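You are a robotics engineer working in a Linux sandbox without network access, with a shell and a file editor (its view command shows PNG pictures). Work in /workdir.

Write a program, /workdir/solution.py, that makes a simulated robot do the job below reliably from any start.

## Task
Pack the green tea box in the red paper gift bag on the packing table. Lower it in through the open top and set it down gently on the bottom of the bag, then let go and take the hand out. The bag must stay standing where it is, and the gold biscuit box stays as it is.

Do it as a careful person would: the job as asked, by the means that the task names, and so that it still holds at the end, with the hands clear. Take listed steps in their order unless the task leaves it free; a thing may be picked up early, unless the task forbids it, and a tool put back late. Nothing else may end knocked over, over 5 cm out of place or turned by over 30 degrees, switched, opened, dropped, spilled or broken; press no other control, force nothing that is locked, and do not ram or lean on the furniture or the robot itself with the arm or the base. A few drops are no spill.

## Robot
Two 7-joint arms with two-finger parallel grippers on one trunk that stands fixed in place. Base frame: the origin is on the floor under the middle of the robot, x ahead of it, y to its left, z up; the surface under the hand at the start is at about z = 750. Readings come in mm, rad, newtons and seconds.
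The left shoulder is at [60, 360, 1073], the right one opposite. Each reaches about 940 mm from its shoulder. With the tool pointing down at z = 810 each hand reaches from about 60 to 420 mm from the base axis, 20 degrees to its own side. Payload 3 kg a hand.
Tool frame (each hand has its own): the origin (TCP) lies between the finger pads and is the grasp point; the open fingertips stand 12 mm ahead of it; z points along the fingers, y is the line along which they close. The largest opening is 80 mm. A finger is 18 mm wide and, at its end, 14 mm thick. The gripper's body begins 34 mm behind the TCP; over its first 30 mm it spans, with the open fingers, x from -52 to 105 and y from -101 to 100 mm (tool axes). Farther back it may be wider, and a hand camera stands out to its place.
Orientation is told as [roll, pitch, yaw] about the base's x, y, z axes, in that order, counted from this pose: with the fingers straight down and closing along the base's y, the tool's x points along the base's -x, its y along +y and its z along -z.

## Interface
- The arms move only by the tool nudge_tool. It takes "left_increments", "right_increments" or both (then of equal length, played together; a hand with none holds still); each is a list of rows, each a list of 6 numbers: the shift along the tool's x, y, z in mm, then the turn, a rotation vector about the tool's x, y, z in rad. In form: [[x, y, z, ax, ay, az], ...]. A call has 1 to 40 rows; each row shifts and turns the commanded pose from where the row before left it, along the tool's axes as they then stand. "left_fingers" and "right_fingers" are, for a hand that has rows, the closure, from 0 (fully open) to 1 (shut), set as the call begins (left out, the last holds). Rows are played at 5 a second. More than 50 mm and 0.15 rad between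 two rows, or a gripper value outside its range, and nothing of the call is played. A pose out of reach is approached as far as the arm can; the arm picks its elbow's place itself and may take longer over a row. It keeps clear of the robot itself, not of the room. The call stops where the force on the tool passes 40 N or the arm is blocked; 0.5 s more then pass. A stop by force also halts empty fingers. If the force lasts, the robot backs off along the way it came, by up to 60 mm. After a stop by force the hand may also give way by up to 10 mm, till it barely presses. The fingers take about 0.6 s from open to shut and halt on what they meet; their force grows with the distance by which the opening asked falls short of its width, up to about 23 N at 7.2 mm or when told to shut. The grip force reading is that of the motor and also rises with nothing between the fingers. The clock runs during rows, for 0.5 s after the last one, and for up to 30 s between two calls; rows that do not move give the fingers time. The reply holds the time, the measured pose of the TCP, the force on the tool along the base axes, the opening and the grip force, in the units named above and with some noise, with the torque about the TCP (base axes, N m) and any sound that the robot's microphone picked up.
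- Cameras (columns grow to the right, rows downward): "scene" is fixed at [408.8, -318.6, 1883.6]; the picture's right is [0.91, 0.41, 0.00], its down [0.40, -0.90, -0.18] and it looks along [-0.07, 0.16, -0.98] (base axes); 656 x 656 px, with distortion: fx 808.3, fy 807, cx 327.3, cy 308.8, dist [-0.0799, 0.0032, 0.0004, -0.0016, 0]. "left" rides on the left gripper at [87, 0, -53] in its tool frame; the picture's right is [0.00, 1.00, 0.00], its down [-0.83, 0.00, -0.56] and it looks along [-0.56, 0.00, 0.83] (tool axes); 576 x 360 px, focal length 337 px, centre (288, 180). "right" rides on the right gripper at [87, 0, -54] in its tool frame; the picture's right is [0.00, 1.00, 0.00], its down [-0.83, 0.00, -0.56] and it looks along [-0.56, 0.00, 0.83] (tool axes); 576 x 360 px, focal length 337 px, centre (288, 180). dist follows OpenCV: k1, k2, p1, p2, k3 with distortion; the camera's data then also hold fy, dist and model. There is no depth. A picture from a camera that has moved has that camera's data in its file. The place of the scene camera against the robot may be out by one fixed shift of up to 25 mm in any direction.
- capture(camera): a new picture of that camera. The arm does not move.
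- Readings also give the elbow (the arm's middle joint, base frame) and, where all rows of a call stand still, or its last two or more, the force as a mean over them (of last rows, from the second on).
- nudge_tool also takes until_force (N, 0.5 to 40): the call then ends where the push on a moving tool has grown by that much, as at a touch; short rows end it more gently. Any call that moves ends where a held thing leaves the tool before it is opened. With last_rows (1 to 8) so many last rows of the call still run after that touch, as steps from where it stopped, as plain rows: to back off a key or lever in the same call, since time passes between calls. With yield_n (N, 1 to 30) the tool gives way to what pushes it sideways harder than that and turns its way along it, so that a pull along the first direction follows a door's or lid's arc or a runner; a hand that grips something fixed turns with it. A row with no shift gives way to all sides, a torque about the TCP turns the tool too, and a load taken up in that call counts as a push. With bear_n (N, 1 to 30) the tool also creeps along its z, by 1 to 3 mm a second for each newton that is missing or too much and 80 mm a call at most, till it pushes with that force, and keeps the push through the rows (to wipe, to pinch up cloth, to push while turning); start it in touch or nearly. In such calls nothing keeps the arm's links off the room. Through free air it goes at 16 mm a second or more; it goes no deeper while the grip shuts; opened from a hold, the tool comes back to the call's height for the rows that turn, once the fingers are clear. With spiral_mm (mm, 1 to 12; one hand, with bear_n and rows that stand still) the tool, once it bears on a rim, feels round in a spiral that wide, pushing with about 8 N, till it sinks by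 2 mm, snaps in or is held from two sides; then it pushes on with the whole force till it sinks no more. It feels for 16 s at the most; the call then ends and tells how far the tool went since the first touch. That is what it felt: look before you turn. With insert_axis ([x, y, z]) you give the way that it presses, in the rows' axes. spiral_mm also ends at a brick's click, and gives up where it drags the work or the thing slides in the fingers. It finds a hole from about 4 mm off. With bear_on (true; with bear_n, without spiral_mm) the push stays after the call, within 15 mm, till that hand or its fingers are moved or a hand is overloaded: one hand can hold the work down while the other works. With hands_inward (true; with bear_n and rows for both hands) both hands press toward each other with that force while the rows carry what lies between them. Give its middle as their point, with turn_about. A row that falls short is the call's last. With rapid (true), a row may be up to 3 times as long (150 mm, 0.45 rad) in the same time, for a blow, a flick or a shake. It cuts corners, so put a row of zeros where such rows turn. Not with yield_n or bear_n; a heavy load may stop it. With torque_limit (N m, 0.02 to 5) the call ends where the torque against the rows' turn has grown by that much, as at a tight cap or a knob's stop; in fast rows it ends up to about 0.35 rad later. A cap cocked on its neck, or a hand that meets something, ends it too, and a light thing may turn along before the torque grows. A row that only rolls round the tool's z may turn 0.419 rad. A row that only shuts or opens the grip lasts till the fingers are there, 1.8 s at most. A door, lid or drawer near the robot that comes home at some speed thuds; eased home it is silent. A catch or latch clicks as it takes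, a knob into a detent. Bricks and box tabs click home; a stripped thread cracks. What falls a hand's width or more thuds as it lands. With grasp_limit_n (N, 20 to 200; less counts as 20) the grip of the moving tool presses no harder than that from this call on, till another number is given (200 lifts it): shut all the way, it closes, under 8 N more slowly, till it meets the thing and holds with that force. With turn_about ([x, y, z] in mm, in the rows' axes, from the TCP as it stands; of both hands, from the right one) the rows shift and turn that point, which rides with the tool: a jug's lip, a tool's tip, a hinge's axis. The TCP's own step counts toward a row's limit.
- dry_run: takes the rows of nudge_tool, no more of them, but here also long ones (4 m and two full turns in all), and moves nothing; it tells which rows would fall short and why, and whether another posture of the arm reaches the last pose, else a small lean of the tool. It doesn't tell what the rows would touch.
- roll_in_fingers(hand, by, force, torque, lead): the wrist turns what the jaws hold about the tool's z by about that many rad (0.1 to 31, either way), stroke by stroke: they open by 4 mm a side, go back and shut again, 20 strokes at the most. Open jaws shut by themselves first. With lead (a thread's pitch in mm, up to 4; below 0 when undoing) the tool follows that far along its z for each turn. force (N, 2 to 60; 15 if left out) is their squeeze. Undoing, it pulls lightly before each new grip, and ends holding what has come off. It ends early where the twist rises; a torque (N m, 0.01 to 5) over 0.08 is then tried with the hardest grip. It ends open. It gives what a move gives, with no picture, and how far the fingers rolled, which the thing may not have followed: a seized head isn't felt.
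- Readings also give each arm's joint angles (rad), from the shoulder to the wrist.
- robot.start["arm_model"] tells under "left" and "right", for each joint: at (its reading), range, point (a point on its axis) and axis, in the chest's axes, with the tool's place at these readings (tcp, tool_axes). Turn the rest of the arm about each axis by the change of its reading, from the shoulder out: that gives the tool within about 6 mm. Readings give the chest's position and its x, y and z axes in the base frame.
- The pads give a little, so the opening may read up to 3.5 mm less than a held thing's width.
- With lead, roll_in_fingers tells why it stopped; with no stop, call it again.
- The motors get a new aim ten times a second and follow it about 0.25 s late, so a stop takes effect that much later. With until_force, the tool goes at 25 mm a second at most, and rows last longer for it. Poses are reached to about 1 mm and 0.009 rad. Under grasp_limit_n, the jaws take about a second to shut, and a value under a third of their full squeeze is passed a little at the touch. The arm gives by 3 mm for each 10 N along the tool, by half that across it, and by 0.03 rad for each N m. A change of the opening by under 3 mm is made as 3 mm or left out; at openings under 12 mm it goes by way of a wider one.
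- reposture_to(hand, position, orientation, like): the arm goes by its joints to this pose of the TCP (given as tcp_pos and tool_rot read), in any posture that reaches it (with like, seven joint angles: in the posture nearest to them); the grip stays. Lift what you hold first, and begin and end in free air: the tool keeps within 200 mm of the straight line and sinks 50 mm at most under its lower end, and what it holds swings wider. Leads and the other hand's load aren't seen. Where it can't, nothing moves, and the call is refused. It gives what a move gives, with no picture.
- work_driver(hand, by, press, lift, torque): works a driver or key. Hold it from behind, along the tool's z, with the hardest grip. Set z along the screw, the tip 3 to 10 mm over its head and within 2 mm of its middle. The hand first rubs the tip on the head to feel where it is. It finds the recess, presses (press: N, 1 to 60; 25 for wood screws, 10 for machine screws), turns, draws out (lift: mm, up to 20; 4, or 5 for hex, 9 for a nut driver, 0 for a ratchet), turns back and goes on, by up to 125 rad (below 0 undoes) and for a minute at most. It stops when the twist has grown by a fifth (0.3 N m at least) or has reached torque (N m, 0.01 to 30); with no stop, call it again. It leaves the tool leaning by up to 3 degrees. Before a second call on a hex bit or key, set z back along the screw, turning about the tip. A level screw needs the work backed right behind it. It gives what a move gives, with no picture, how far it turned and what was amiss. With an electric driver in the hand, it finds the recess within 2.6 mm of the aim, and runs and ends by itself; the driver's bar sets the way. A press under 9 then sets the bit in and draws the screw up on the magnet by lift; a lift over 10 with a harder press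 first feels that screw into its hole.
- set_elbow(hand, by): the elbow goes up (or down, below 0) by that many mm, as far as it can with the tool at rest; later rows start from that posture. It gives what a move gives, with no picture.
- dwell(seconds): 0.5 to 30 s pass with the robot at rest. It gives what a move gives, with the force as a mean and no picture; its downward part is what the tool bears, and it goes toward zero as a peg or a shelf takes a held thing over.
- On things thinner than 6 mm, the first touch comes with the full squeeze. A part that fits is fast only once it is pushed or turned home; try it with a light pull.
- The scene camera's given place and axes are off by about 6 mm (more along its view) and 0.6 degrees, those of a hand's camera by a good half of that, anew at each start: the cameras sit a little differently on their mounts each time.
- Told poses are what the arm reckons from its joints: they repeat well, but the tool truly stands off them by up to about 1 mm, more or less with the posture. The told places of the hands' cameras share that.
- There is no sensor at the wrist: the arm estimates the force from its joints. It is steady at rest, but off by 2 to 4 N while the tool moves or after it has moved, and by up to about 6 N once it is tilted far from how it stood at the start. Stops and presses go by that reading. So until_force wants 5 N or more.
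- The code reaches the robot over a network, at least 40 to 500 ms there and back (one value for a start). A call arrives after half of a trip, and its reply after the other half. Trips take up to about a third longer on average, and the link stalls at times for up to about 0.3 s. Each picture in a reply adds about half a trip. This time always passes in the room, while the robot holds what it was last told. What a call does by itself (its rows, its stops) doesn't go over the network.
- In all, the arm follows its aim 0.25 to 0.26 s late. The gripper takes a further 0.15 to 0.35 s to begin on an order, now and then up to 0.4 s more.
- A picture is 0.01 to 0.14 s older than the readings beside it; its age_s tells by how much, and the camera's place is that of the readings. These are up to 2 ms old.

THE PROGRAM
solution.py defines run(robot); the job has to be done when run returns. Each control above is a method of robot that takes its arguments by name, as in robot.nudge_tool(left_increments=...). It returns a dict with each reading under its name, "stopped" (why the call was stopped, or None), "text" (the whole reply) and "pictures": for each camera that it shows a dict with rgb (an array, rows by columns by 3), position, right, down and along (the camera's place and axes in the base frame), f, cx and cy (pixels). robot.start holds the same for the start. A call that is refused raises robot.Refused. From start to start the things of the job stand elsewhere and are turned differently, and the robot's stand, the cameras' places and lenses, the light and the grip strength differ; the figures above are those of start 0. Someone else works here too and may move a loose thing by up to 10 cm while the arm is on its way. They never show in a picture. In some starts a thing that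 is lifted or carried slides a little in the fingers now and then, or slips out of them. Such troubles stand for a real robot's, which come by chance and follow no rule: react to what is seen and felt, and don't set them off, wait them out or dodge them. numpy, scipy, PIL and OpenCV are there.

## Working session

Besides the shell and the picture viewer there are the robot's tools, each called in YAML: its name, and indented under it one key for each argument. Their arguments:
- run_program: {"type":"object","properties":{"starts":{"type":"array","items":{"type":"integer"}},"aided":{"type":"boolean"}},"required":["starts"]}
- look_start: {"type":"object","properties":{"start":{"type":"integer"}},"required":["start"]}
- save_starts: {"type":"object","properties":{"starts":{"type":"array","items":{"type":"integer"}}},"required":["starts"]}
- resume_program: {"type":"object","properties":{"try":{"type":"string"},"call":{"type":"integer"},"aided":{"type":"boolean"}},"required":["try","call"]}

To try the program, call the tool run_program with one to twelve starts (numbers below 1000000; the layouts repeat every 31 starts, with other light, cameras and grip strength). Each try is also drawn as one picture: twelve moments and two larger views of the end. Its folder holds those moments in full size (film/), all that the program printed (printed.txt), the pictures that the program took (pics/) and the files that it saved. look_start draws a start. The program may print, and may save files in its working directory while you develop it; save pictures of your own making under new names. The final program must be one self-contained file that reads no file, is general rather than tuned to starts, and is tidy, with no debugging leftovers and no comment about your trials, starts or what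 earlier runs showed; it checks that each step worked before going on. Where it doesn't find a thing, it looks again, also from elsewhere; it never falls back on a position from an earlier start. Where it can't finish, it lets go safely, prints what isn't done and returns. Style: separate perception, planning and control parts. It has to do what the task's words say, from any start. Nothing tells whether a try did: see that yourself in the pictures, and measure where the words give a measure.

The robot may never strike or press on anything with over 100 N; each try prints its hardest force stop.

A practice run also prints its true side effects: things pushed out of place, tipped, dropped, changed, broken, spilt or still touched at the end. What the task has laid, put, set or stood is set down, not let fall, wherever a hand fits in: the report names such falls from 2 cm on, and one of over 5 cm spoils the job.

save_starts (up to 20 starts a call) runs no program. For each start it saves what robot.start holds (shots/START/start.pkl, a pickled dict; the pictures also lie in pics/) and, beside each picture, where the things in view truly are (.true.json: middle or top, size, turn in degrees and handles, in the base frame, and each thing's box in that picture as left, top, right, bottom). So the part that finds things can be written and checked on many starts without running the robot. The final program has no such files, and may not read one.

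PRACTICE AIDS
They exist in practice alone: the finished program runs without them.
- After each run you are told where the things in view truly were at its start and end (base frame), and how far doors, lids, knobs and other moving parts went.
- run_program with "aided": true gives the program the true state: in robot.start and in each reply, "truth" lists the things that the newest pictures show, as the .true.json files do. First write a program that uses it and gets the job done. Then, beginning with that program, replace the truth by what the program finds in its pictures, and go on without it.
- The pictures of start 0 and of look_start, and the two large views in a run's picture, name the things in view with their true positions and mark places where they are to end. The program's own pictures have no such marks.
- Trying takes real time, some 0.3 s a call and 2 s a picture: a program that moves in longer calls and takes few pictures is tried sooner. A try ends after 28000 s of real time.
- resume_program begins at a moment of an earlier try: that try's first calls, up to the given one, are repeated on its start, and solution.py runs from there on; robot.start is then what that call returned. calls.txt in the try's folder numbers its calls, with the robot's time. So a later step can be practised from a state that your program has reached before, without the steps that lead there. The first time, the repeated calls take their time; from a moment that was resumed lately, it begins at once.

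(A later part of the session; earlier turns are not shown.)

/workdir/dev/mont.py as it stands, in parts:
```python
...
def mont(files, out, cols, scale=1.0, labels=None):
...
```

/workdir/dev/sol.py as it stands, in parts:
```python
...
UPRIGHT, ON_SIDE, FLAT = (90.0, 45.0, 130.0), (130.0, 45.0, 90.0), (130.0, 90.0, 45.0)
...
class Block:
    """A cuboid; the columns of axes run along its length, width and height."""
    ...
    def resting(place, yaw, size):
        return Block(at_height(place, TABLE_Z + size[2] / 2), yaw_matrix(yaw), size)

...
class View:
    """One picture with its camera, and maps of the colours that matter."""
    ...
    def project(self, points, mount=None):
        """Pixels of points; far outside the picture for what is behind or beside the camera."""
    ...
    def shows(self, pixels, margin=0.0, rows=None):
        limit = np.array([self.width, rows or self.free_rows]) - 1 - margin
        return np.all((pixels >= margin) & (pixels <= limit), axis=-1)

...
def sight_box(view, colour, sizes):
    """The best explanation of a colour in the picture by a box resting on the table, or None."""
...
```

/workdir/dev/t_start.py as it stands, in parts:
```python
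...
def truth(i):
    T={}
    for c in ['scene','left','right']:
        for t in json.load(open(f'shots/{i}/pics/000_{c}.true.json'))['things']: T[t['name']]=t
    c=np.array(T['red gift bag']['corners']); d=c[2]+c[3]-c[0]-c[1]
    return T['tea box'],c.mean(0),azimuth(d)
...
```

```bash
cd /workdir; ls; ls src dev runs; cat src/0_head.py; cat dev/build.sh
```

```text
dev
pics
runs
shots
solution.py
src
start0
dev:
build.sh
col.py
cord.py
lib0.py
m.png
m2.png
m_left.png
m_right.png
m_scene.png
mont.py
sol.py
t_start.py
tr.py
tri.py

runs:
003_start0
004_start0
005_start0
006_start0
007_start0
008_start28
009_start1
010_start1

src:
0_head.py
1_perception.py
"""Pack the green tea box in the red paper gift bag.

The hand with its camera is as wide as the bag's mouth, and the bag is deeper than the hand is long.
So the box is gripped near one upper corner with the hand leaning towards its camera: the lean keeps
the forearm above the rim and lets the hand enter one side after the other. It goes in beside the
cord handle, which hangs into the middle of the bag.

Lengths are in mm, angles in rad, places in the base frame. The parts: shapes, perception, planning,
control, and the job itself.
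"""
from dataclasses import dataclass, replace
from itertools import product

import cv2
import numpy as np
from scipy.ndimage import map_coordinates
from scipy.optimize import least_squares
from scipy.spatial.transform import Rotation

# ======================================================================================================
# Shapes
# ======================================================================================================

HANDS = ("left", "right")
UP = np.array([0.0, 0.0, 1.0])
TABLE_Z = 750.0
RIM_Z = TABLE_Z + 299.0
CORD_Z = RIM_Z + 6.0

# Length, width and height of a box as it stands upright, lies on its narrow side or lies flat.
UPRIGHT, ON_SIDE, FLAT = (90.0, 45.0, 130.0), (130.0, 45.0, 90.0), (130.0, 90.0, 45.0)

# The rim seen from above, anticlockwise, x along the bag: two long walls and two folded-in ends.
WALL_KNOTS = np.array([-185.0, -150.0, -75.0, 0.0, 75.0, 150.0, 185.0])
WALL_SPREAD = np.array([70.5, 70.5, 76.0, 81.0, 76.0, 70.5, 70.5])
HALF_RIM = np.vstack([np.column_stack([WALL_KNOTS, -WALL_SPREAD]), [[169.0, -35.0], [158.0, 0.0], [169.0, 35.0]]])
RIM_OUTLINE = np.vstack([HALF_RIM, -HALF_RIM])


def direction(angle):
    return np.array([np.cos(angle), np.sin(angle), 0.0])


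def yaw_matrix(angle):
    return np.column_stack([direction(angle), direction(angle + np.pi / 2), UP])


def turn_matrix(vector):
    return cv2.Rodrigues(np.asarray(vector, float))[0]


def turn_vector(matrix):
    return Rotation.from_matrix(matrix).as_rotvec()


def azimuth(vector):
    return float(np.arctan2(vector[1], vector[0]))


def wrap(angle, period=2 * np.pi):
    return (angle + period / 2) % period - period / 2


def at_height(point, z):
    return np.array([point[0], point[1], z], float)


def flat_distance(a, b):
    return float(np.hypot(a[0] - b[0], a[1] - b[1]))


@dataclass(frozen=True, eq=False)
class Pose:
    """A tool pose whose fingers close along a level line.

    heading is the azimuth of the side that carries the camera; lean tilts the wrist to that side.
    """
    point: np.ndarray
    heading: float
    lean: float

    @property
    def axes(self):
        c, s = np.cos(self.lean), np.sin(self.lean)
        return yaw_matrix(self.heading) @ np.array([[c, 0.0, -s], [0.0, -1.0, 0.0], [-s, 0.0, -c]])

    @staticmethod
    def nearest(point, axes):
        heading = azimuth(axes[:, 1]) + np.pi / 2
        return Pose(point, heading, float(np.arctan2(-axes[2, 0], -axes[2, 2])))

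    def shifted(self, shift):
        return replace(self, point=self.point + shift)

    def raised_to(self, z):
        return replace(self, point=at_height(self.point, z))


@dataclass(frozen=True, eq=False)
class Block:
    """A cuboid; the columns of axes run along its length, width and height."""
    centre: np.ndarray
    axes: np.ndarray
    size: tuple

    SIGNS = np.array(list(product((-0.5, 0.5), repeat=3)))

    @staticmethod
    def resting(place, yaw, size):
        return Block(at_height(place, TABLE_Z + size[2] / 2), yaw_matrix(yaw), size)

    @property
    def yaw(self):
        return azimuth(self.axes[:, 0])

    @property
    def corners(self):
        return self.centre + (self.SIGNS * self.size) @ self.axes.T

    def distance(self, points):
        """Signed distance of points from the surface."""
        beyond = np.abs((points - self.centre) @ self.axes) - np.array(self.size) / 2
        return np.linalg.norm(np.maximum(beyond, 0), axis=-1) + np.minimum(beyond.max(axis=-1), 0)

    def seen_from(self, point, axes):
        """The same cuboid in the frame with that origin and those axes."""
        return Block((self.centre - point) @ axes, axes.T @ self.axes, self.size)

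    def carried_by(self, point, axes):
        """The inverse of seen_from."""
        return Block(point + axes @ self.centre, axes @ self.axes, self.size)


@dataclass(frozen=True, eq=False)
class Bag:
    """The standing bag, told by its rim."""
    centre: np.ndarray
    yaw: float
    outline: np.ndarray

    @property
    def rim(self):
        return at_height(self.centre, RIM_Z) + self.outline @ yaw_matrix(self.yaw)[:, :2].T

    @property
    def block(self):
        length, width = 2 * np.abs(self.outline).max(axis=0)
        return Block.resting(self.centre, self.yaw, (length, width, CORD_Z - TABLE_Z))

    def rim_points(self, spacing):
        rim = self.rim
        return np.vstack([np.linspace(a, b, int(np.linalg.norm(b - a) / spacing) + 1, endpoint=False)
                          for a, b in zip(rim, np.roll(rim, -1, axis=0))])

    def wall(self, along, side):
        """The y of the long wall on that side (+1 or -1) at that x, both in the bag's frame."""
        knots = self.outline[:len(WALL_KNOTS)] if side < 0 else self.outline[len(HALF_RIM):][:len(WALL_KNOTS)][::-1]
        return float(np.interp(along, knots[:, 0], knots[:, 1]))

    def shift_from(self, other):
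        """How far the rim's ends lie from those of the other."""
        turn = abs(wrap(self.yaw - other.yaw, np.pi))
        return flat_distance(self.centre, other.centre) + turn * WALL_KNOTS[-1]


#!/bin/bash
cd /workdir; cat src/[0-9]_*.py > dev/sol.py; cp dev/sol.py solution.py
if [ -n "$1" ]; then cat dev/$1 >> solution.py; fi
```

```bash
cd /workdir; cat src/1_perception.py; cat dev/t_start.py; cat dev/mont.py; cat dev/lib0.py
```

```text
# ======================================================================================================
# Perception
# ======================================================================================================

MOUNT_SPREAD = np.array([3.0, 3.0, 2.0, 0.005, 0.005, 0.005])   # how far a camera may sit off its told place
FINGER_LINE = 0.22        # a hand camera sees its own fingers below this many focal lengths under the centre
WORKSPACE = ((100.0, 1200.0), (-1050.0, 1050.0))


class View:
    """One picture with its camera, and maps of the colours that matter."""

    def __init__(self, picture, on_hand, mount):
        self.origin = np.array(picture["position"], float)
        self.axes = Rotation.from_matrix(np.column_stack([picture[k] for k in ("right", "down", "along")])).as_matrix()
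        self.mount = mount
        self.lens = np.array([[picture["f"], 0, picture["cx"]],
                              [0, picture.get("fy", picture["f"]), picture["cy"]], [0, 0, 1]], float)
        self.distortion = np.array(picture.get("dist", np.zeros(5)), float)
        self.height, self.width = picture["rgb"].shape[:2]
        self.free_rows = min(self.height, int(picture["cy"] + FINGER_LINE * picture["f"])) if on_hand else self.height

        light = np.log(cv2.GaussianBlur(picture["rgb"].astype(np.float32), (0, 0), 0.7) + 4)
        self.brightness = light[..., 1]
        self.redness, self.blueness = light[..., 0] - light[..., 1], light[..., 2] - light[..., 1]
        wood = (np.abs(self.redness - 0.2) < 0.12) & (np.abs(self.blueness + 0.55) < 0.25)
        self.wood_blueness = float(np.median(self.blueness[wood])) if wood.sum() > 500 else -0.55
        magenta = self.redness + 0.5 * self.blueness
        self.green = np.clip(np.minimum(-magenta - 0.2, -self.redness + 0.05) / 0.4, 0, 1)
        self.gold = (np.clip((self.wood_blueness - self.blueness - 0.12) / 0.36, 0, 1)
                     * np.clip((0.65 - self.redness) / 0.2, 0, 1) * np.clip((self.redness + 0.05) / 0.15, 0, 1))
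        self.red = (self.redness > 0.5) & (magenta > 0.2)
        self.paper = (self.blueness > -0.42) & (np.abs(self.redness - 0.03) < 0.15)
        self.warmth = np.clip(self.redness - 0.3 * self.blueness, 0, 0.9)

    def frame(self, mount=None):
        """The camera's origin and axes, corrected for how it sits on its mount."""
        mount = self.mount if mount is None else mount
        return self.origin + self.axes @ mount[:3], self.axes @ turn_matrix(mount[3:])

    def project(self, points, mount=None):
        """Pixels of points; far outside the picture for what is behind or beside the camera."""
        origin, axes = self.frame(mount)
        local = (points - origin) @ axes
        x, y = np.clip(local[:, :2] / np.maximum(local[:, 2:], 1.0), -50, 50).T
        k1, k2, p1, p2, k3 = self.distortion
        r = np.minimum(x * x + y * y, 1.0)
        scale = 1 + r * (k1 + r * (k2 + r * k3))
        near = r < 1.0
        u = x * scale + near * (2 * p1 * x * y + p2 * (r + 2 * x * x))
        v = y * scale + near * (2 * p2 * x * y + p1 * (r + 2 * y * y))
        return np.column_stack([u, v]) * np.diag(self.lens)[:2] + self.lens[:2, 2] - 0.5

    def on_level(self, pixels, z):
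        """Where the rays of the pixels meet the level z."""
        origin, axes = self.frame()
        flat = cv2.undistortPoints(np.reshape(pixels, (-1, 1, 2)) + 0.5, self.lens, self.distortion)[:, 0]
        rays = np.column_stack([flat, np.ones(len(flat))]) @ axes.T
        return origin + rays * ((z - origin[2]) / np.minimum(rays[:, 2:], -1e-3))

    def shows(self, pixels, margin=0.0, rows=None):
        limit = np.array([self.width, rows or self.free_rows]) - 1 - margin
        return np.all((pixels >= margin) & (pixels <= limit), axis=-1)

    @staticmethod
    def sample(image, pixels):
        return map_coordinates(image.astype(np.float32), [pixels[..., 1], pixels[..., 0]], order=1, mode="nearest")


def in_workspace(point):
    return all(low < value < high for value, (low, high) in zip(point, WORKSPACE))


# ---- Fitting outlines to edges -----------------------------------------------------------------------

@dataclass
class Outline:
    """Samples on the edges of a model, each a weighted mean of the model's vertices."""
    weights: np.ndarray
    pixels: np.ndarray
    normals: np.ndarray

    @staticmethod
    def of(view, vertices, edges, inward_point, spacing):
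        """Sample the edges (pairs of vertex numbers); the normals point away from inward_point."""
        weights, tangents = [], []
        for a, b in edges:
            count = int(np.linalg.norm(vertices[b] - vertices[a]) / spacing) + 1
            share = (np.arange(count) + 0.5) / count
            rows = np.zeros((count, len(vertices)))
            rows[:, a], rows[:, b] = 1 - share, share
            weights.append(rows)
            tangents.append(np.tile((vertices[b] - vertices[a]) / count / 10, (count, 1)))
        weights, tangents = np.vstack(weights), np.vstack(tangents)
        points = weights @ vertices
        pixels = view.project(points)
        normals = (view.project(points + tangents) - pixels)[:, ::-1] * [1, -1]
        normals /= np.linalg.norm(normals, axis=1, keepdims=True) + 1e-9
        inward = view.project(points + 0.01 * (inward_point - points)) - pixels
        normals *= -np.sign(np.sum(normals * inward, axis=1, keepdims=True))
        return Outline(weights, pixels, normals)

    def select(self, keep):
        return Outline(self.weights[keep], self.pixels[keep], self.normals[keep])

    def snapped(self, image, reach, least_step):
        """The samples moved along their normals to where the image rises most; those without an edge go."""
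        offsets = np.arange(-reach - 2, reach + 2.1, 0.5)
        line = self.pixels[:, None] + offsets[:, None] * self.normals[:, None]
        beside = self.normals[:, None, ::-1] * [1, -1]
        profile = sum(View.sample(image, line + k * beside) for k in (-1, 0, 1)) / 3
        step, offsets = profile[:, 6:] - profile[:, :-6], offsets[3:-3]
        best = np.argmax((step * (1 - 0.3 * np.abs(offsets) / reach))[:, 1:-1], axis=1) + 1
        before, peak, after = (step[np.arange(len(best)), best + k] for k in (-1, 0, 1))
        refined = offsets[best] + np.clip(0.25 * (after - before) / np.maximum(2 * peak - before - after, 1e-6), -0.5, 0.5)
        return Outline(self.weights, self.pixels + refined[:, None] * self.normals, self.normals).select(peak > least_step)

    def misfit(self, view, vertices, mount=None):
        return np.sum((view.project(self.weights @ vertices, mount) - self.pixels) * self.normals, axis=1)


def robust(misfit, scale):
    """Residuals whose squares grow only slowly beyond scale."""
    return np.sign(misfit) * scale * np.sqrt(np.log1p((misfit / scale) ** 2))


def solve(residuals, start, spread):
    """Least squares for a correction that is expected to stay within spread of zero."""
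    scaled = least_squares(lambda x: np.concatenate([residuals(x * spread), x]), start / spread, method="lm", max_nfev=400)
    return scaled.x * spread


# ---- Boxes -------------------------------------------------------------------------------------------

def silhouette(view, block):
    """The edges of a cuboid that bound its image."""
    eye = (view.frame()[0] - block.centre) @ block.axes
    facing = (Block.SIGNS * eye > np.array(block.size) / 4)
    edges = [(a, a + step) for a in range(8) for axis, step in enumerate((4, 2, 1))
             if not a & step and np.delete(facing[a], axis).sum() == 1]
    depth = max(np.linalg.norm(eye), 150.0)
    return Outline.of(view, block.corners, edges, block.centre, depth / 100)


def fit_block(view, colour, make_block, spread, reaches, rows=None):
    """Fit make_block(x) to the border of a colour; gives the block and how many samples were (matched, in view)."""
    x = np.zeros(len(spread))
    for reach in reaches:
        outline = silhouette(view, make_block(x))
        outline = outline.select(view.shows(outline.pixels, 3, rows))
        edges = outline.snapped(-colour, reach, 0.25)
        if len(edges.pixels) < 10:
            return make_block(x), 0, len(outline.pixels)
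        x = solve(lambda y: robust(edges.misfit(view, make_block(y).corners), reach / 3), x, np.array(spread))
    block = make_block(x)
    return block, int(np.sum(np.abs(edges.misfit(view, block.corners)) < reaches[-1] / 2)), len(outline.pixels)


def overlap(view, block, blob):
    """Shared over joint area of a cuboid's image and a blob."""
    drawn = np.zeros(blob.shape, np.uint8)
    cv2.fillConvexPoly(drawn, cv2.convexHull(np.round(view.project(block.corners) * 8).astype(np.int32)), 1, shift=3)
    drawn = drawn[:view.free_rows] > 0
    return np.sum(drawn & blob[:view.free_rows]) / max(np.sum(drawn | blob[:view.free_rows]), 1)


def colour_blobs(view, colour):
    """The patches of a colour that could be a box within reach, as (mask, middle pixel), the largest first."""
    mask = cv2.morphologyEx((colour > 0.5).astype(np.uint8), cv2.MORPH_OPEN, np.ones((3, 3)))
    mask = cv2.morphologyEx(mask, cv2.MORPH_CLOSE, np.ones((5, 5)))
    mask[view.free_rows:] = 0
    count, labels, stats, middles = cv2.connectedComponentsWithStats(mask)
    blobs = []
    for i in sorted(range(1, count), key=lambda i: -stats[i, cv2.CC_STAT_AREA]):
        place = view.on_level(middles[i], TABLE_Z + 70)[0]
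        area = stats[i, cv2.CC_STAT_AREA] * (np.linalg.norm(place - view.origin) / view.lens[0, 0]) ** 2
        if in_workspace(place) and 1200 < area < 60000:
            blobs.append((labels == i, middles[i]))
    return blobs[:4]


@dataclass
class Sighting:
    block: Block
    match: float      # 0 to 1: how well the cuboid explains the picture
    whole: bool       # all of it lies in the picture


def sight_box(view, colour, sizes):
    """The best explanation of a colour in the picture by a box resting on the table, or None."""
    sightings = []
    for (blob, middle), size in product(colour_blobs(view, colour), sizes):
        guesses = []
        for yaw in np.arange(0, np.pi, np.pi / 18):
            guess = Block.resting(view.on_level(middle, TABLE_Z + size[2] / 2)[0], yaw, size)
            moments = cv2.moments(cv2.convexHull(view.project(guess.corners).astype(np.float32)))
            drawn_middle = np.array([moments["m10"], moments["m01"]]) / moments["m00"]
            guesses.append(Block.resting(view.on_level(2 * middle - drawn_middle, guess.centre[2])[0], yaw, size))
        guess = max(guesses, key=lambda block: overlap(view, block, blob))
        sighting = refit_box(view, colour, guess)
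        sighting.match = (sighting.match + overlap(view, sighting.block, blob)) / 2
        sightings.append(sighting)
    return max(sightings, key=lambda s: s.match, default=None)


def refit_box(view, colour, guess, reaches=(10, 6, 3)):
    """Fit the place and turn of a resting box, starting from a guess."""
    def moved(x):
        return Block.resting(guess.centre[:2] + x[:2], guess.yaw + x[2], guess.size)

    block, matched, in_view = fit_block(view, colour, moved, (20.0, 20.0, 0.3), reaches)
    return Sighting(block, matched / max(in_view, 30), bool(view.shows(view.project(block.corners), 2).all()))


def sight_held_box(view, point, axes, expected):
    """The box between the fingers, in the tool's frame, or None; it can only slide and swing in their plane."""
    def moved(x):
        swing = turn_matrix([0, x[3], 0])
        return Block(swing @ expected.centre + x[:3], swing @ expected.axes, expected.size).carried_by(point, axes)

    block, matched, in_view = fit_block(view, view.green, moved, (10.0, 3.0, 10.0, 0.2), (90, 60, 40, 20, 10, 6), view.height)
    return block.seen_from(point, axes) if matched > max(0.5 * in_view, 30) else None


# ---- The bag -----------------------------------------------------------------------------------------

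def guess_bag(view):
    """Search the level of the rim for a red line round a pale inside; gives (score, bag)."""
    cell, half = 6.0, 36
    xs, ys = (np.arange(low - 200, high + 200, cell) for low, high in WORKSPACE)
    grid = np.stack(np.meshgrid(xs, ys, [RIM_Z], indexing="ij"), axis=-1).reshape(-1, 3)
    pixels = view.project(grid)
    seen = view.shows(pixels)

    ridge = cv2.morphologyEx(view.redness, cv2.MORPH_TOPHAT, np.ones((7, 7))) > 0.15
    red = (view.red | (ridge & (view.redness > 0.28))).astype(np.uint8)
    border = cv2.dilate(red, np.ones((7, 7))) & cv2.dilate(view.paper.astype(np.uint8), np.ones((9, 9)))
    line, inside = ((view.sample(image, pixels) * seen).reshape(len(xs), len(ys)).astype(np.float32)
                    for image in (border, view.paper - 0.7 - view.red))
    line = cv2.GaussianBlur(cv2.dilate(line, np.ones((2, 2)), anchor=(0, 0)), (0, 0), 0.8)

    best = (-np.inf, None)
    for yaw in np.arange(0, np.pi, np.pi / 45):
        corners = np.round((RIM_OUTLINE @ yaw_matrix(yaw)[:2, :2].T / cell + half)[:, ::-1]).astype(np.int32)
        ring, area = np.zeros((2, 2 * half + 1, 2 * half + 1), np.float32)
        cv2.polylines(ring, [corners], True, 1)
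        cv2.fillPoly(area, [corners], 1)
        score = cv2.filter2D(line, -1, ring / ring.sum()) + 0.6 * cv2.filter2D(inside, -1, area / area.sum())
        i, j = np.unravel_index(np.argmax(score), score.shape)
        if score[i, j] > best[0]:
            best = (float(score[i, j]), Bag(np.array([xs[i], ys[j], RIM_Z]), yaw, RIM_OUTLINE))
    return best


def rim_edges(view, bag, reach):
    """The rim's samples that the picture should show, and those of them that were found."""
    rim = bag.rim
    outline = Outline.of(view, rim, [(i, (i + 1) % len(rim)) for i in range(len(rim))], bag.centre, 5.0)
    hidden = cv2.dilate((view.green > 0.5).astype(np.uint8), np.ones((9, 9)))
    outline = outline.select(view.shows(outline.pixels, 4) & (view.sample(hidden, outline.pixels) < 0.5))
    return outline, outline.snapped(view.warmth, reach, 0.1)


@dataclass
class RimFit:
    bag: Bag
    mount: np.ndarray
    match: float      # the share of the rim in view that was found where the fit has it
    seen: float       # the share of the whole rim that was found
    ends: int         # samples found on the folded ends, which fix the place along the bag


def fit_rim(views, guess, reaches=(14, 9, 5, 3), free_shape=False, free_mount=False):
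    """Fit the bag's place to pictures of one camera; on request also the rim's bulges and the camera's mount."""
    across = np.abs(RIM_OUTLINE[:, 1]) > 60
    bulge = np.column_stack([~across, across]) * np.sign(RIM_OUTLINE)
    spread = np.concatenate([[30.0, 30.0, 0.2], MOUNT_SPREAD if free_mount else [], [2.0] * len(bulge) * free_shape])
    first_mount = views[0].mount

    def unpack(x):
        outline = guess.outline + (x[-len(bulge):, None] * bulge if free_shape else 0)
        return Bag(guess.centre + [x[0], x[1], 0], guess.yaw + x[2], outline), x[3:9] if free_mount else first_mount

    def misfits(x):
        bag, mount = unpack(x)
        return np.concatenate([edges.misfit(view, bag.rim, mount) for view, (_, edges) in zip(views, found)])

    x = np.zeros(len(spread))
    for reach in reaches:
        bag, mount = unpack(x)
        for view in views:
            view.mount = mount
        found = [rim_edges(view, bag, reach) for view in views]
        if min(len(edges.pixels) for _, edges in found) < 10:
            return RimFit(guess, first_mount, 0.0, 0.0, 0)
        x = solve(lambda y: robust(misfits(y), reach / 3), x, spread)
    bag, mount = unpack(x)
    good = np.abs(misfits(x)) < 2.0
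    on_ends = np.concatenate([edges.weights @ ~across for _, edges in found]) > 0.1
    return RimFit(bag, mount, good.sum() / sum(len(outline.pixels) for outline, _ in found),
                  good.sum() / len(views) / len(bag.rim_points(5.0)), int(np.sum(good & on_ends)))


def is_bare_table(view, place, radius):
    """Whether the picture shows nothing but even wood round that place."""
    steps = np.arange(-radius, radius + 1, 4.0)
    disc = np.array([(x, y, 0) for x in steps for y in steps if x * x + y * y <= radius ** 2])
    pixels = view.project(at_height(place, TABLE_Z) + disc)
    if not view.shows(pixels).all():
        return False
    redness, blueness, brightness = (view.sample(m, pixels) for m in (view.redness, view.blueness, view.brightness))
    wood = (redness > 0.07) & (redness < 0.42) & (blueness > view.wood_blueness - 0.35) & (blueness < -0.2)
    return wood.mean() > 0.99 and np.ptp(np.percentile(brightness, [1, 99])) < 0.65


import sys,pickle,json,time; sys.path.insert(0,'dev')
from sol import *
def truth(i):
    T={}
    for c in ['scene','left','right']:
        for t in json.load(open(f'shots/{i}/pics/000_{c}.true.json'))['things']: T[t['name']]=t
    c=np.array(T['red gift bag']['corners']); d=c[2]+c[3]-c[0]-c[1]
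    return T['tea box'],c.mean(0),azimuth(d)
if __name__=='__main__':
  for i in range(int(sys.argv[1]),int(sys.argv[2])):
    d=pickle.load(open(f'shots/{i}/start.pkl','rb')); tea,bc,by=truth(i); s=f'{i:2d}'; t0=time.time()
    for c in ('scene','left','right'):
        v=View(d['pictures'][c],c!='scene',np.zeros(6))
        sc,b=guess_bag(v)
        s+=f' | {c[0]} bag {sc:.2f} {flat_distance(b.centre,bc):4.0f} {np.degrees(wrap(b.yaw-by,np.pi)):3.0f}'
        g=sight_box(v,v.green,(UPRIGHT,ON_SIDE,FLAT))
        s+=f' tea {g.match:.2f}{"W" if g.whole else " "}{g.block.size[2]:3.0f} {flat_distance(g.block.centre,tea["centre"]):3.0f} {np.degrees(wrap(g.block.yaw-np.radians(tea["yaw"]),np.pi)):3.0f}' if g else ' tea none'+' '*12
    print(s,f'{time.time()-t0:.1f}')
import sys, cv2, numpy as np
def mont(files, out, cols, scale=1.0, labels=None):
    ims=[]
    for i,f in enumerate(files):
        im=cv2.imread(f) if isinstance(f,str) else f
        im=cv2.resize(im,None,fx=scale,fy=scale,interpolation=cv2.INTER_AREA if scale<1 else cv2.INTER_CUBIC)
        if labels: cv2.putText(im,str(labels[i]),(4,18),0,0.6,(0,255,255),2)
        ims.append(im)
    h=max(i.shape[0] for i in ims); w=max(i.shape[1] for i in ims)
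    rows=(len(ims)+cols-1)//cols
    M=np.zeros((rows*h,cols*w,3),np.uint8)
    for i,im in enumerate(ims):
        r,c=divmod(i,cols); M[r*h:r*h+im.shape[0],c*w:c*w+im.shape[1]]=im
    cv2.imwrite(out,M)
import numpy as np, pickle, cv2
from scipy.spatial.transform import Rotation as Rot
R0=np.diag([-1.,1,-1])
def rot_of(rpy): return Rot.from_euler('xyz',rpy).as_matrix()@R0
def down(yaw,pitch=0,roll=0): return Rot.from_euler('xyz',[roll,pitch,yaw]).as_matrix()@R0
class Bot:
    def __init__(s,robot):
        s.r=robot; s.last=robot.start; s.pics=[]
    def pose(s,h): return np.array(s.last[h+'_tcp_pos'],float), rot_of(s.last[h+'_tool_rot'])
    def rows(s,h,way,step=45,turn=0.14):
        p,R=s.pose(h); rows=[]
        for q,Q in way:
            q=np.array(q,float)
            w=Rot.from_matrix(R.T@Q).as_rotvec()
            n=max(1,int(np.ceil(max(np.linalg.norm(q-p)/step,np.linalg.norm(w)/turn))))
            d=(q-p)/n
            for i in range(n):
                rows.append([float(x) for x in [*(R.T@d),*(w/n)]]); R=R@Rot.from_rotvec(w/n).as_matrix()
            p=q
        return rows
    def go(s,h,way,step=45,turn=0.14,**kw):
        rows=s.rows(h,way,step,turn)
        for i in range(0,len(rows),40):
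            s.last=s.r.nudge_tool(**{h+'_increments':rows[i:i+40]},**kw)
            if s.last['stopped']: print('STOPPED',s.last['stopped']); break
        p,R=s.pose(h)
        print(h,'t',s.last['time'],'at',p,'err',np.round(p-np.array(way[-1][0]),1),np.round(Rot.from_matrix(R.T@way[-1][1]).as_rotvec(),3),'F',s.last[h+'_wrist_force'],'w',s.last[h+'_gripper_width'],list(s.last.get('pictures',{})))
        return s.last
    def fingers(s,h,c,**kw):
        s.last=s.r.nudge_tool(**{h+'_increments':[[0]*6]*3,h+'_fingers':c},**kw)
        print('fingers',s.last[h+'_gripper_width'],s.last[h+'_grip_force'])
    def snap(s,c,tag=''):
        r=s.r.capture(camera=c); p=dict(r['pictures'][c]); p['tag']=tag; p['cam']=c
        p['state']={k:v for k,v in s.last.items() if k not in('pictures','text')}; p['truth']=r.get('truth')
        s.pics.append(p); return r
    def save(s): pickle.dump(s.pics,open('pics.pkl','wb'))
def cam_pose(pos,along,downhint):
    a=np.array(along,float); a/=np.linalg.norm(a)
    d=np.array(downhint,float); d-=a*(a@d); d/=np.linalg.norm(d)
    C=np.stack([np.cross(d,a),d,a],1)
    T=np.array([[0,1,0],[-0.827,0,-0.562],[-0.562,0,0.827]]).T
    R=Rot.from_matrix(C@T.T).as_matrix()
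    return np.array(pos)-R@np.array([87,0,-53.5]),R
```

```bash
cd /workdir; bash dev/build.sh; cat > dev/ov.py <<'E'
import sys,pickle,json; sys.path.insert(0,'dev')
from sol import *
from mont import mont
from t_start import truth
def draw_block(im,v,b,col,S,off):
    P=(v.project(b.corners)+0.5-off)*S-0.5
    for a in range(8):
        for st in (4,2,1):
            if not a&st: cv2.line(im,tuple(np.round(P[a]*8).astype(int)),tuple(np.round(P[a+st]*8).astype(int)),col,1,cv2.LINE_AA,3)
if __name__=='__main__':
  ims=[];lab=[]
  for i in range(int(sys.argv[1]),int(sys.argv[2])):
    d=pickle.load(open(f'shots/{i}/start.pkl','rb')); tea,bc,by=truth(i)
    p=d['pictures'][sys.argv[3]]; v=View(p,sys.argv[3]!='scene',np.zeros(6))
    g=sight_box(v,v.green,(UPRIGHT,ON_SIDE,FLAT))
    tb=Block.resting(tea['centre'],np.radians(tea['yaw']),UPRIGHT)
    c=v.project(tb.centre[None])[0]; off=np.clip(np.round(c-60).astype(int),0,[v.width-120,v.height-120])
    S=3
    for src in (p['rgb'][...,::-1],cv2.cvtColor((v.green*255).astype(np.uint8),cv2.COLOR_GRAY2BGR)):
        im=cv2.resize(np.ascontiguousarray(src[off[1]:off[1]+120,off[0]:off[0]+120]),None,fx=S,fy=S,interpolation=cv2.INTER_CUBIC)
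        if src.std(axis=2).max()==0:
            if g: draw_block(im,v,g.block,(0,0,255),S,off)
        else: draw_block(im,v,tb,(255,255,0),S,off)
        ims.append(im); lab.append(f'{i} {g.match:.2f}' if g else i)
  mont(ims,'dev/m.png',4,1,lab)
E
python dev/ov.py 0 6 scene
```

```text
(no output)
```

View /workdir/dev/m.png

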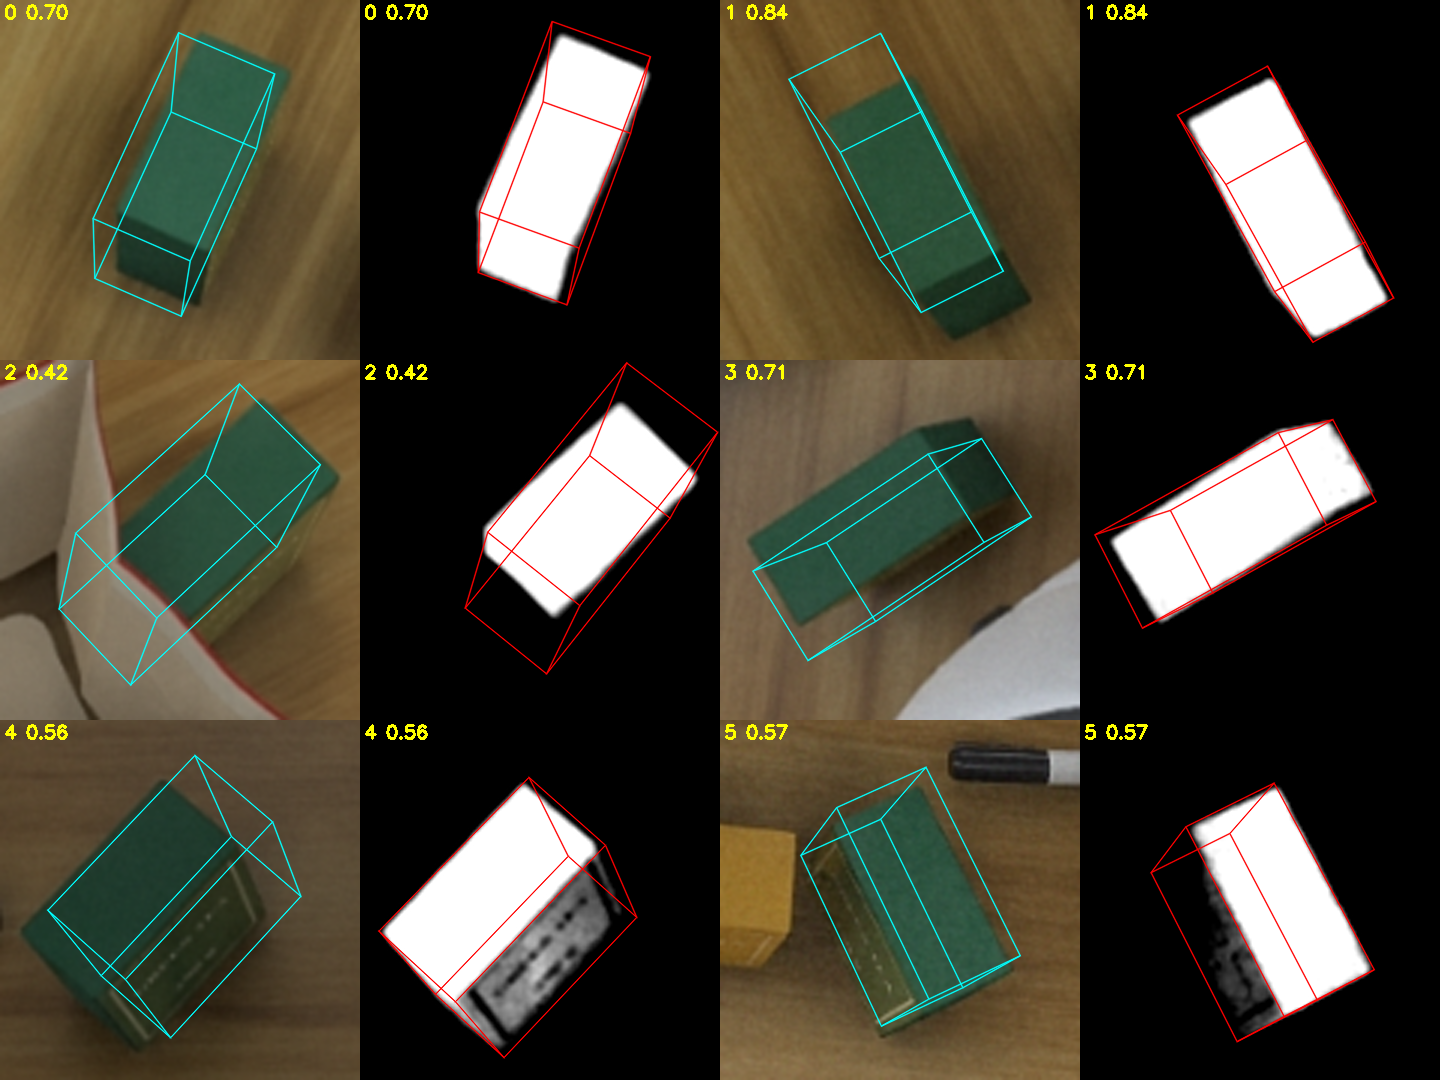

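```bash
cd /workdir; cat > dev/ov2.py <<'E'
import sys,pickle,json; sys.path.insert(0,'dev')
from sol import *
from mont import mont
from t_start import truth
ims=[];lab=[]
for i in range(40):
    d=pickle.load(open(f'shots/{i}/start.pkl','rb')); tea,bc,by=truth(i)
    for c in ('left','right'):
        p=d['pictures'][c]; v=View(p,True,np.zeros(6))
        tb=Block.resting(tea['centre'],np.radians(tea['yaw']),UPRIGHT)
        cc=v.project(tb.centre[None])
        if not v.shows(cc,20)[0]: continue
        off=np.clip(np.round(cc[0]-50).astype(int),0,[v.width-100,v.height-100])
        im=cv2.resize(np.ascontiguousarray(p['rgb'][...,::-1][off[1]:off[1]+100,off[0]:off[0]+100]),None,fx=2,fy=2,interpolation=cv2.INTER_CUBIC)
        e=(v.origin-tb.centre)@tb.axes
        ims.append(im); lab.append(f'{i}{c[0]} {e[1]:.0f} y{tea["yaw"]:.0f}')
print(len(ims))
mont(ims[:42],'dev/m.png',7,1,lab)
E
python dev/ov2.py; cat shots/0/pics/000_scene.true.json | head -80
```

```text
46
{"time_s": 0.0, "things": [{"name": "tea box", "centre": [333.0, -70.0, 815.0], "size": [90.0, 45.0, 130.0], "yaw": -90.0, "tilt": 0, "foot_top_z": [750.0, 880.0], "box": [329, 214, 388, 305]}, {"name": "red gift bag", "centre": [501.0, -350.0, 883.0], "corners": [[580.0, -174.0, 750.0], [440.0, -166.0, 750.0], [420.0, -526.0, 750.0], [560.0, -534.0, 750.0]], "top_z": 1051.0, "box": [295, 324, 542, 662]}, {"name": "red cord", "centre": [437.0, -346.0, 1009.0], "corners": [[432.0, -286.0, 1015.0], [427.0, -289.0, 1031.0], [421.0, -402.0, 1031.0], [426.0, -406.0, 1015.0]], "top_z": 1053.0, "box": [310, 427, 375, 532]}]}
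```

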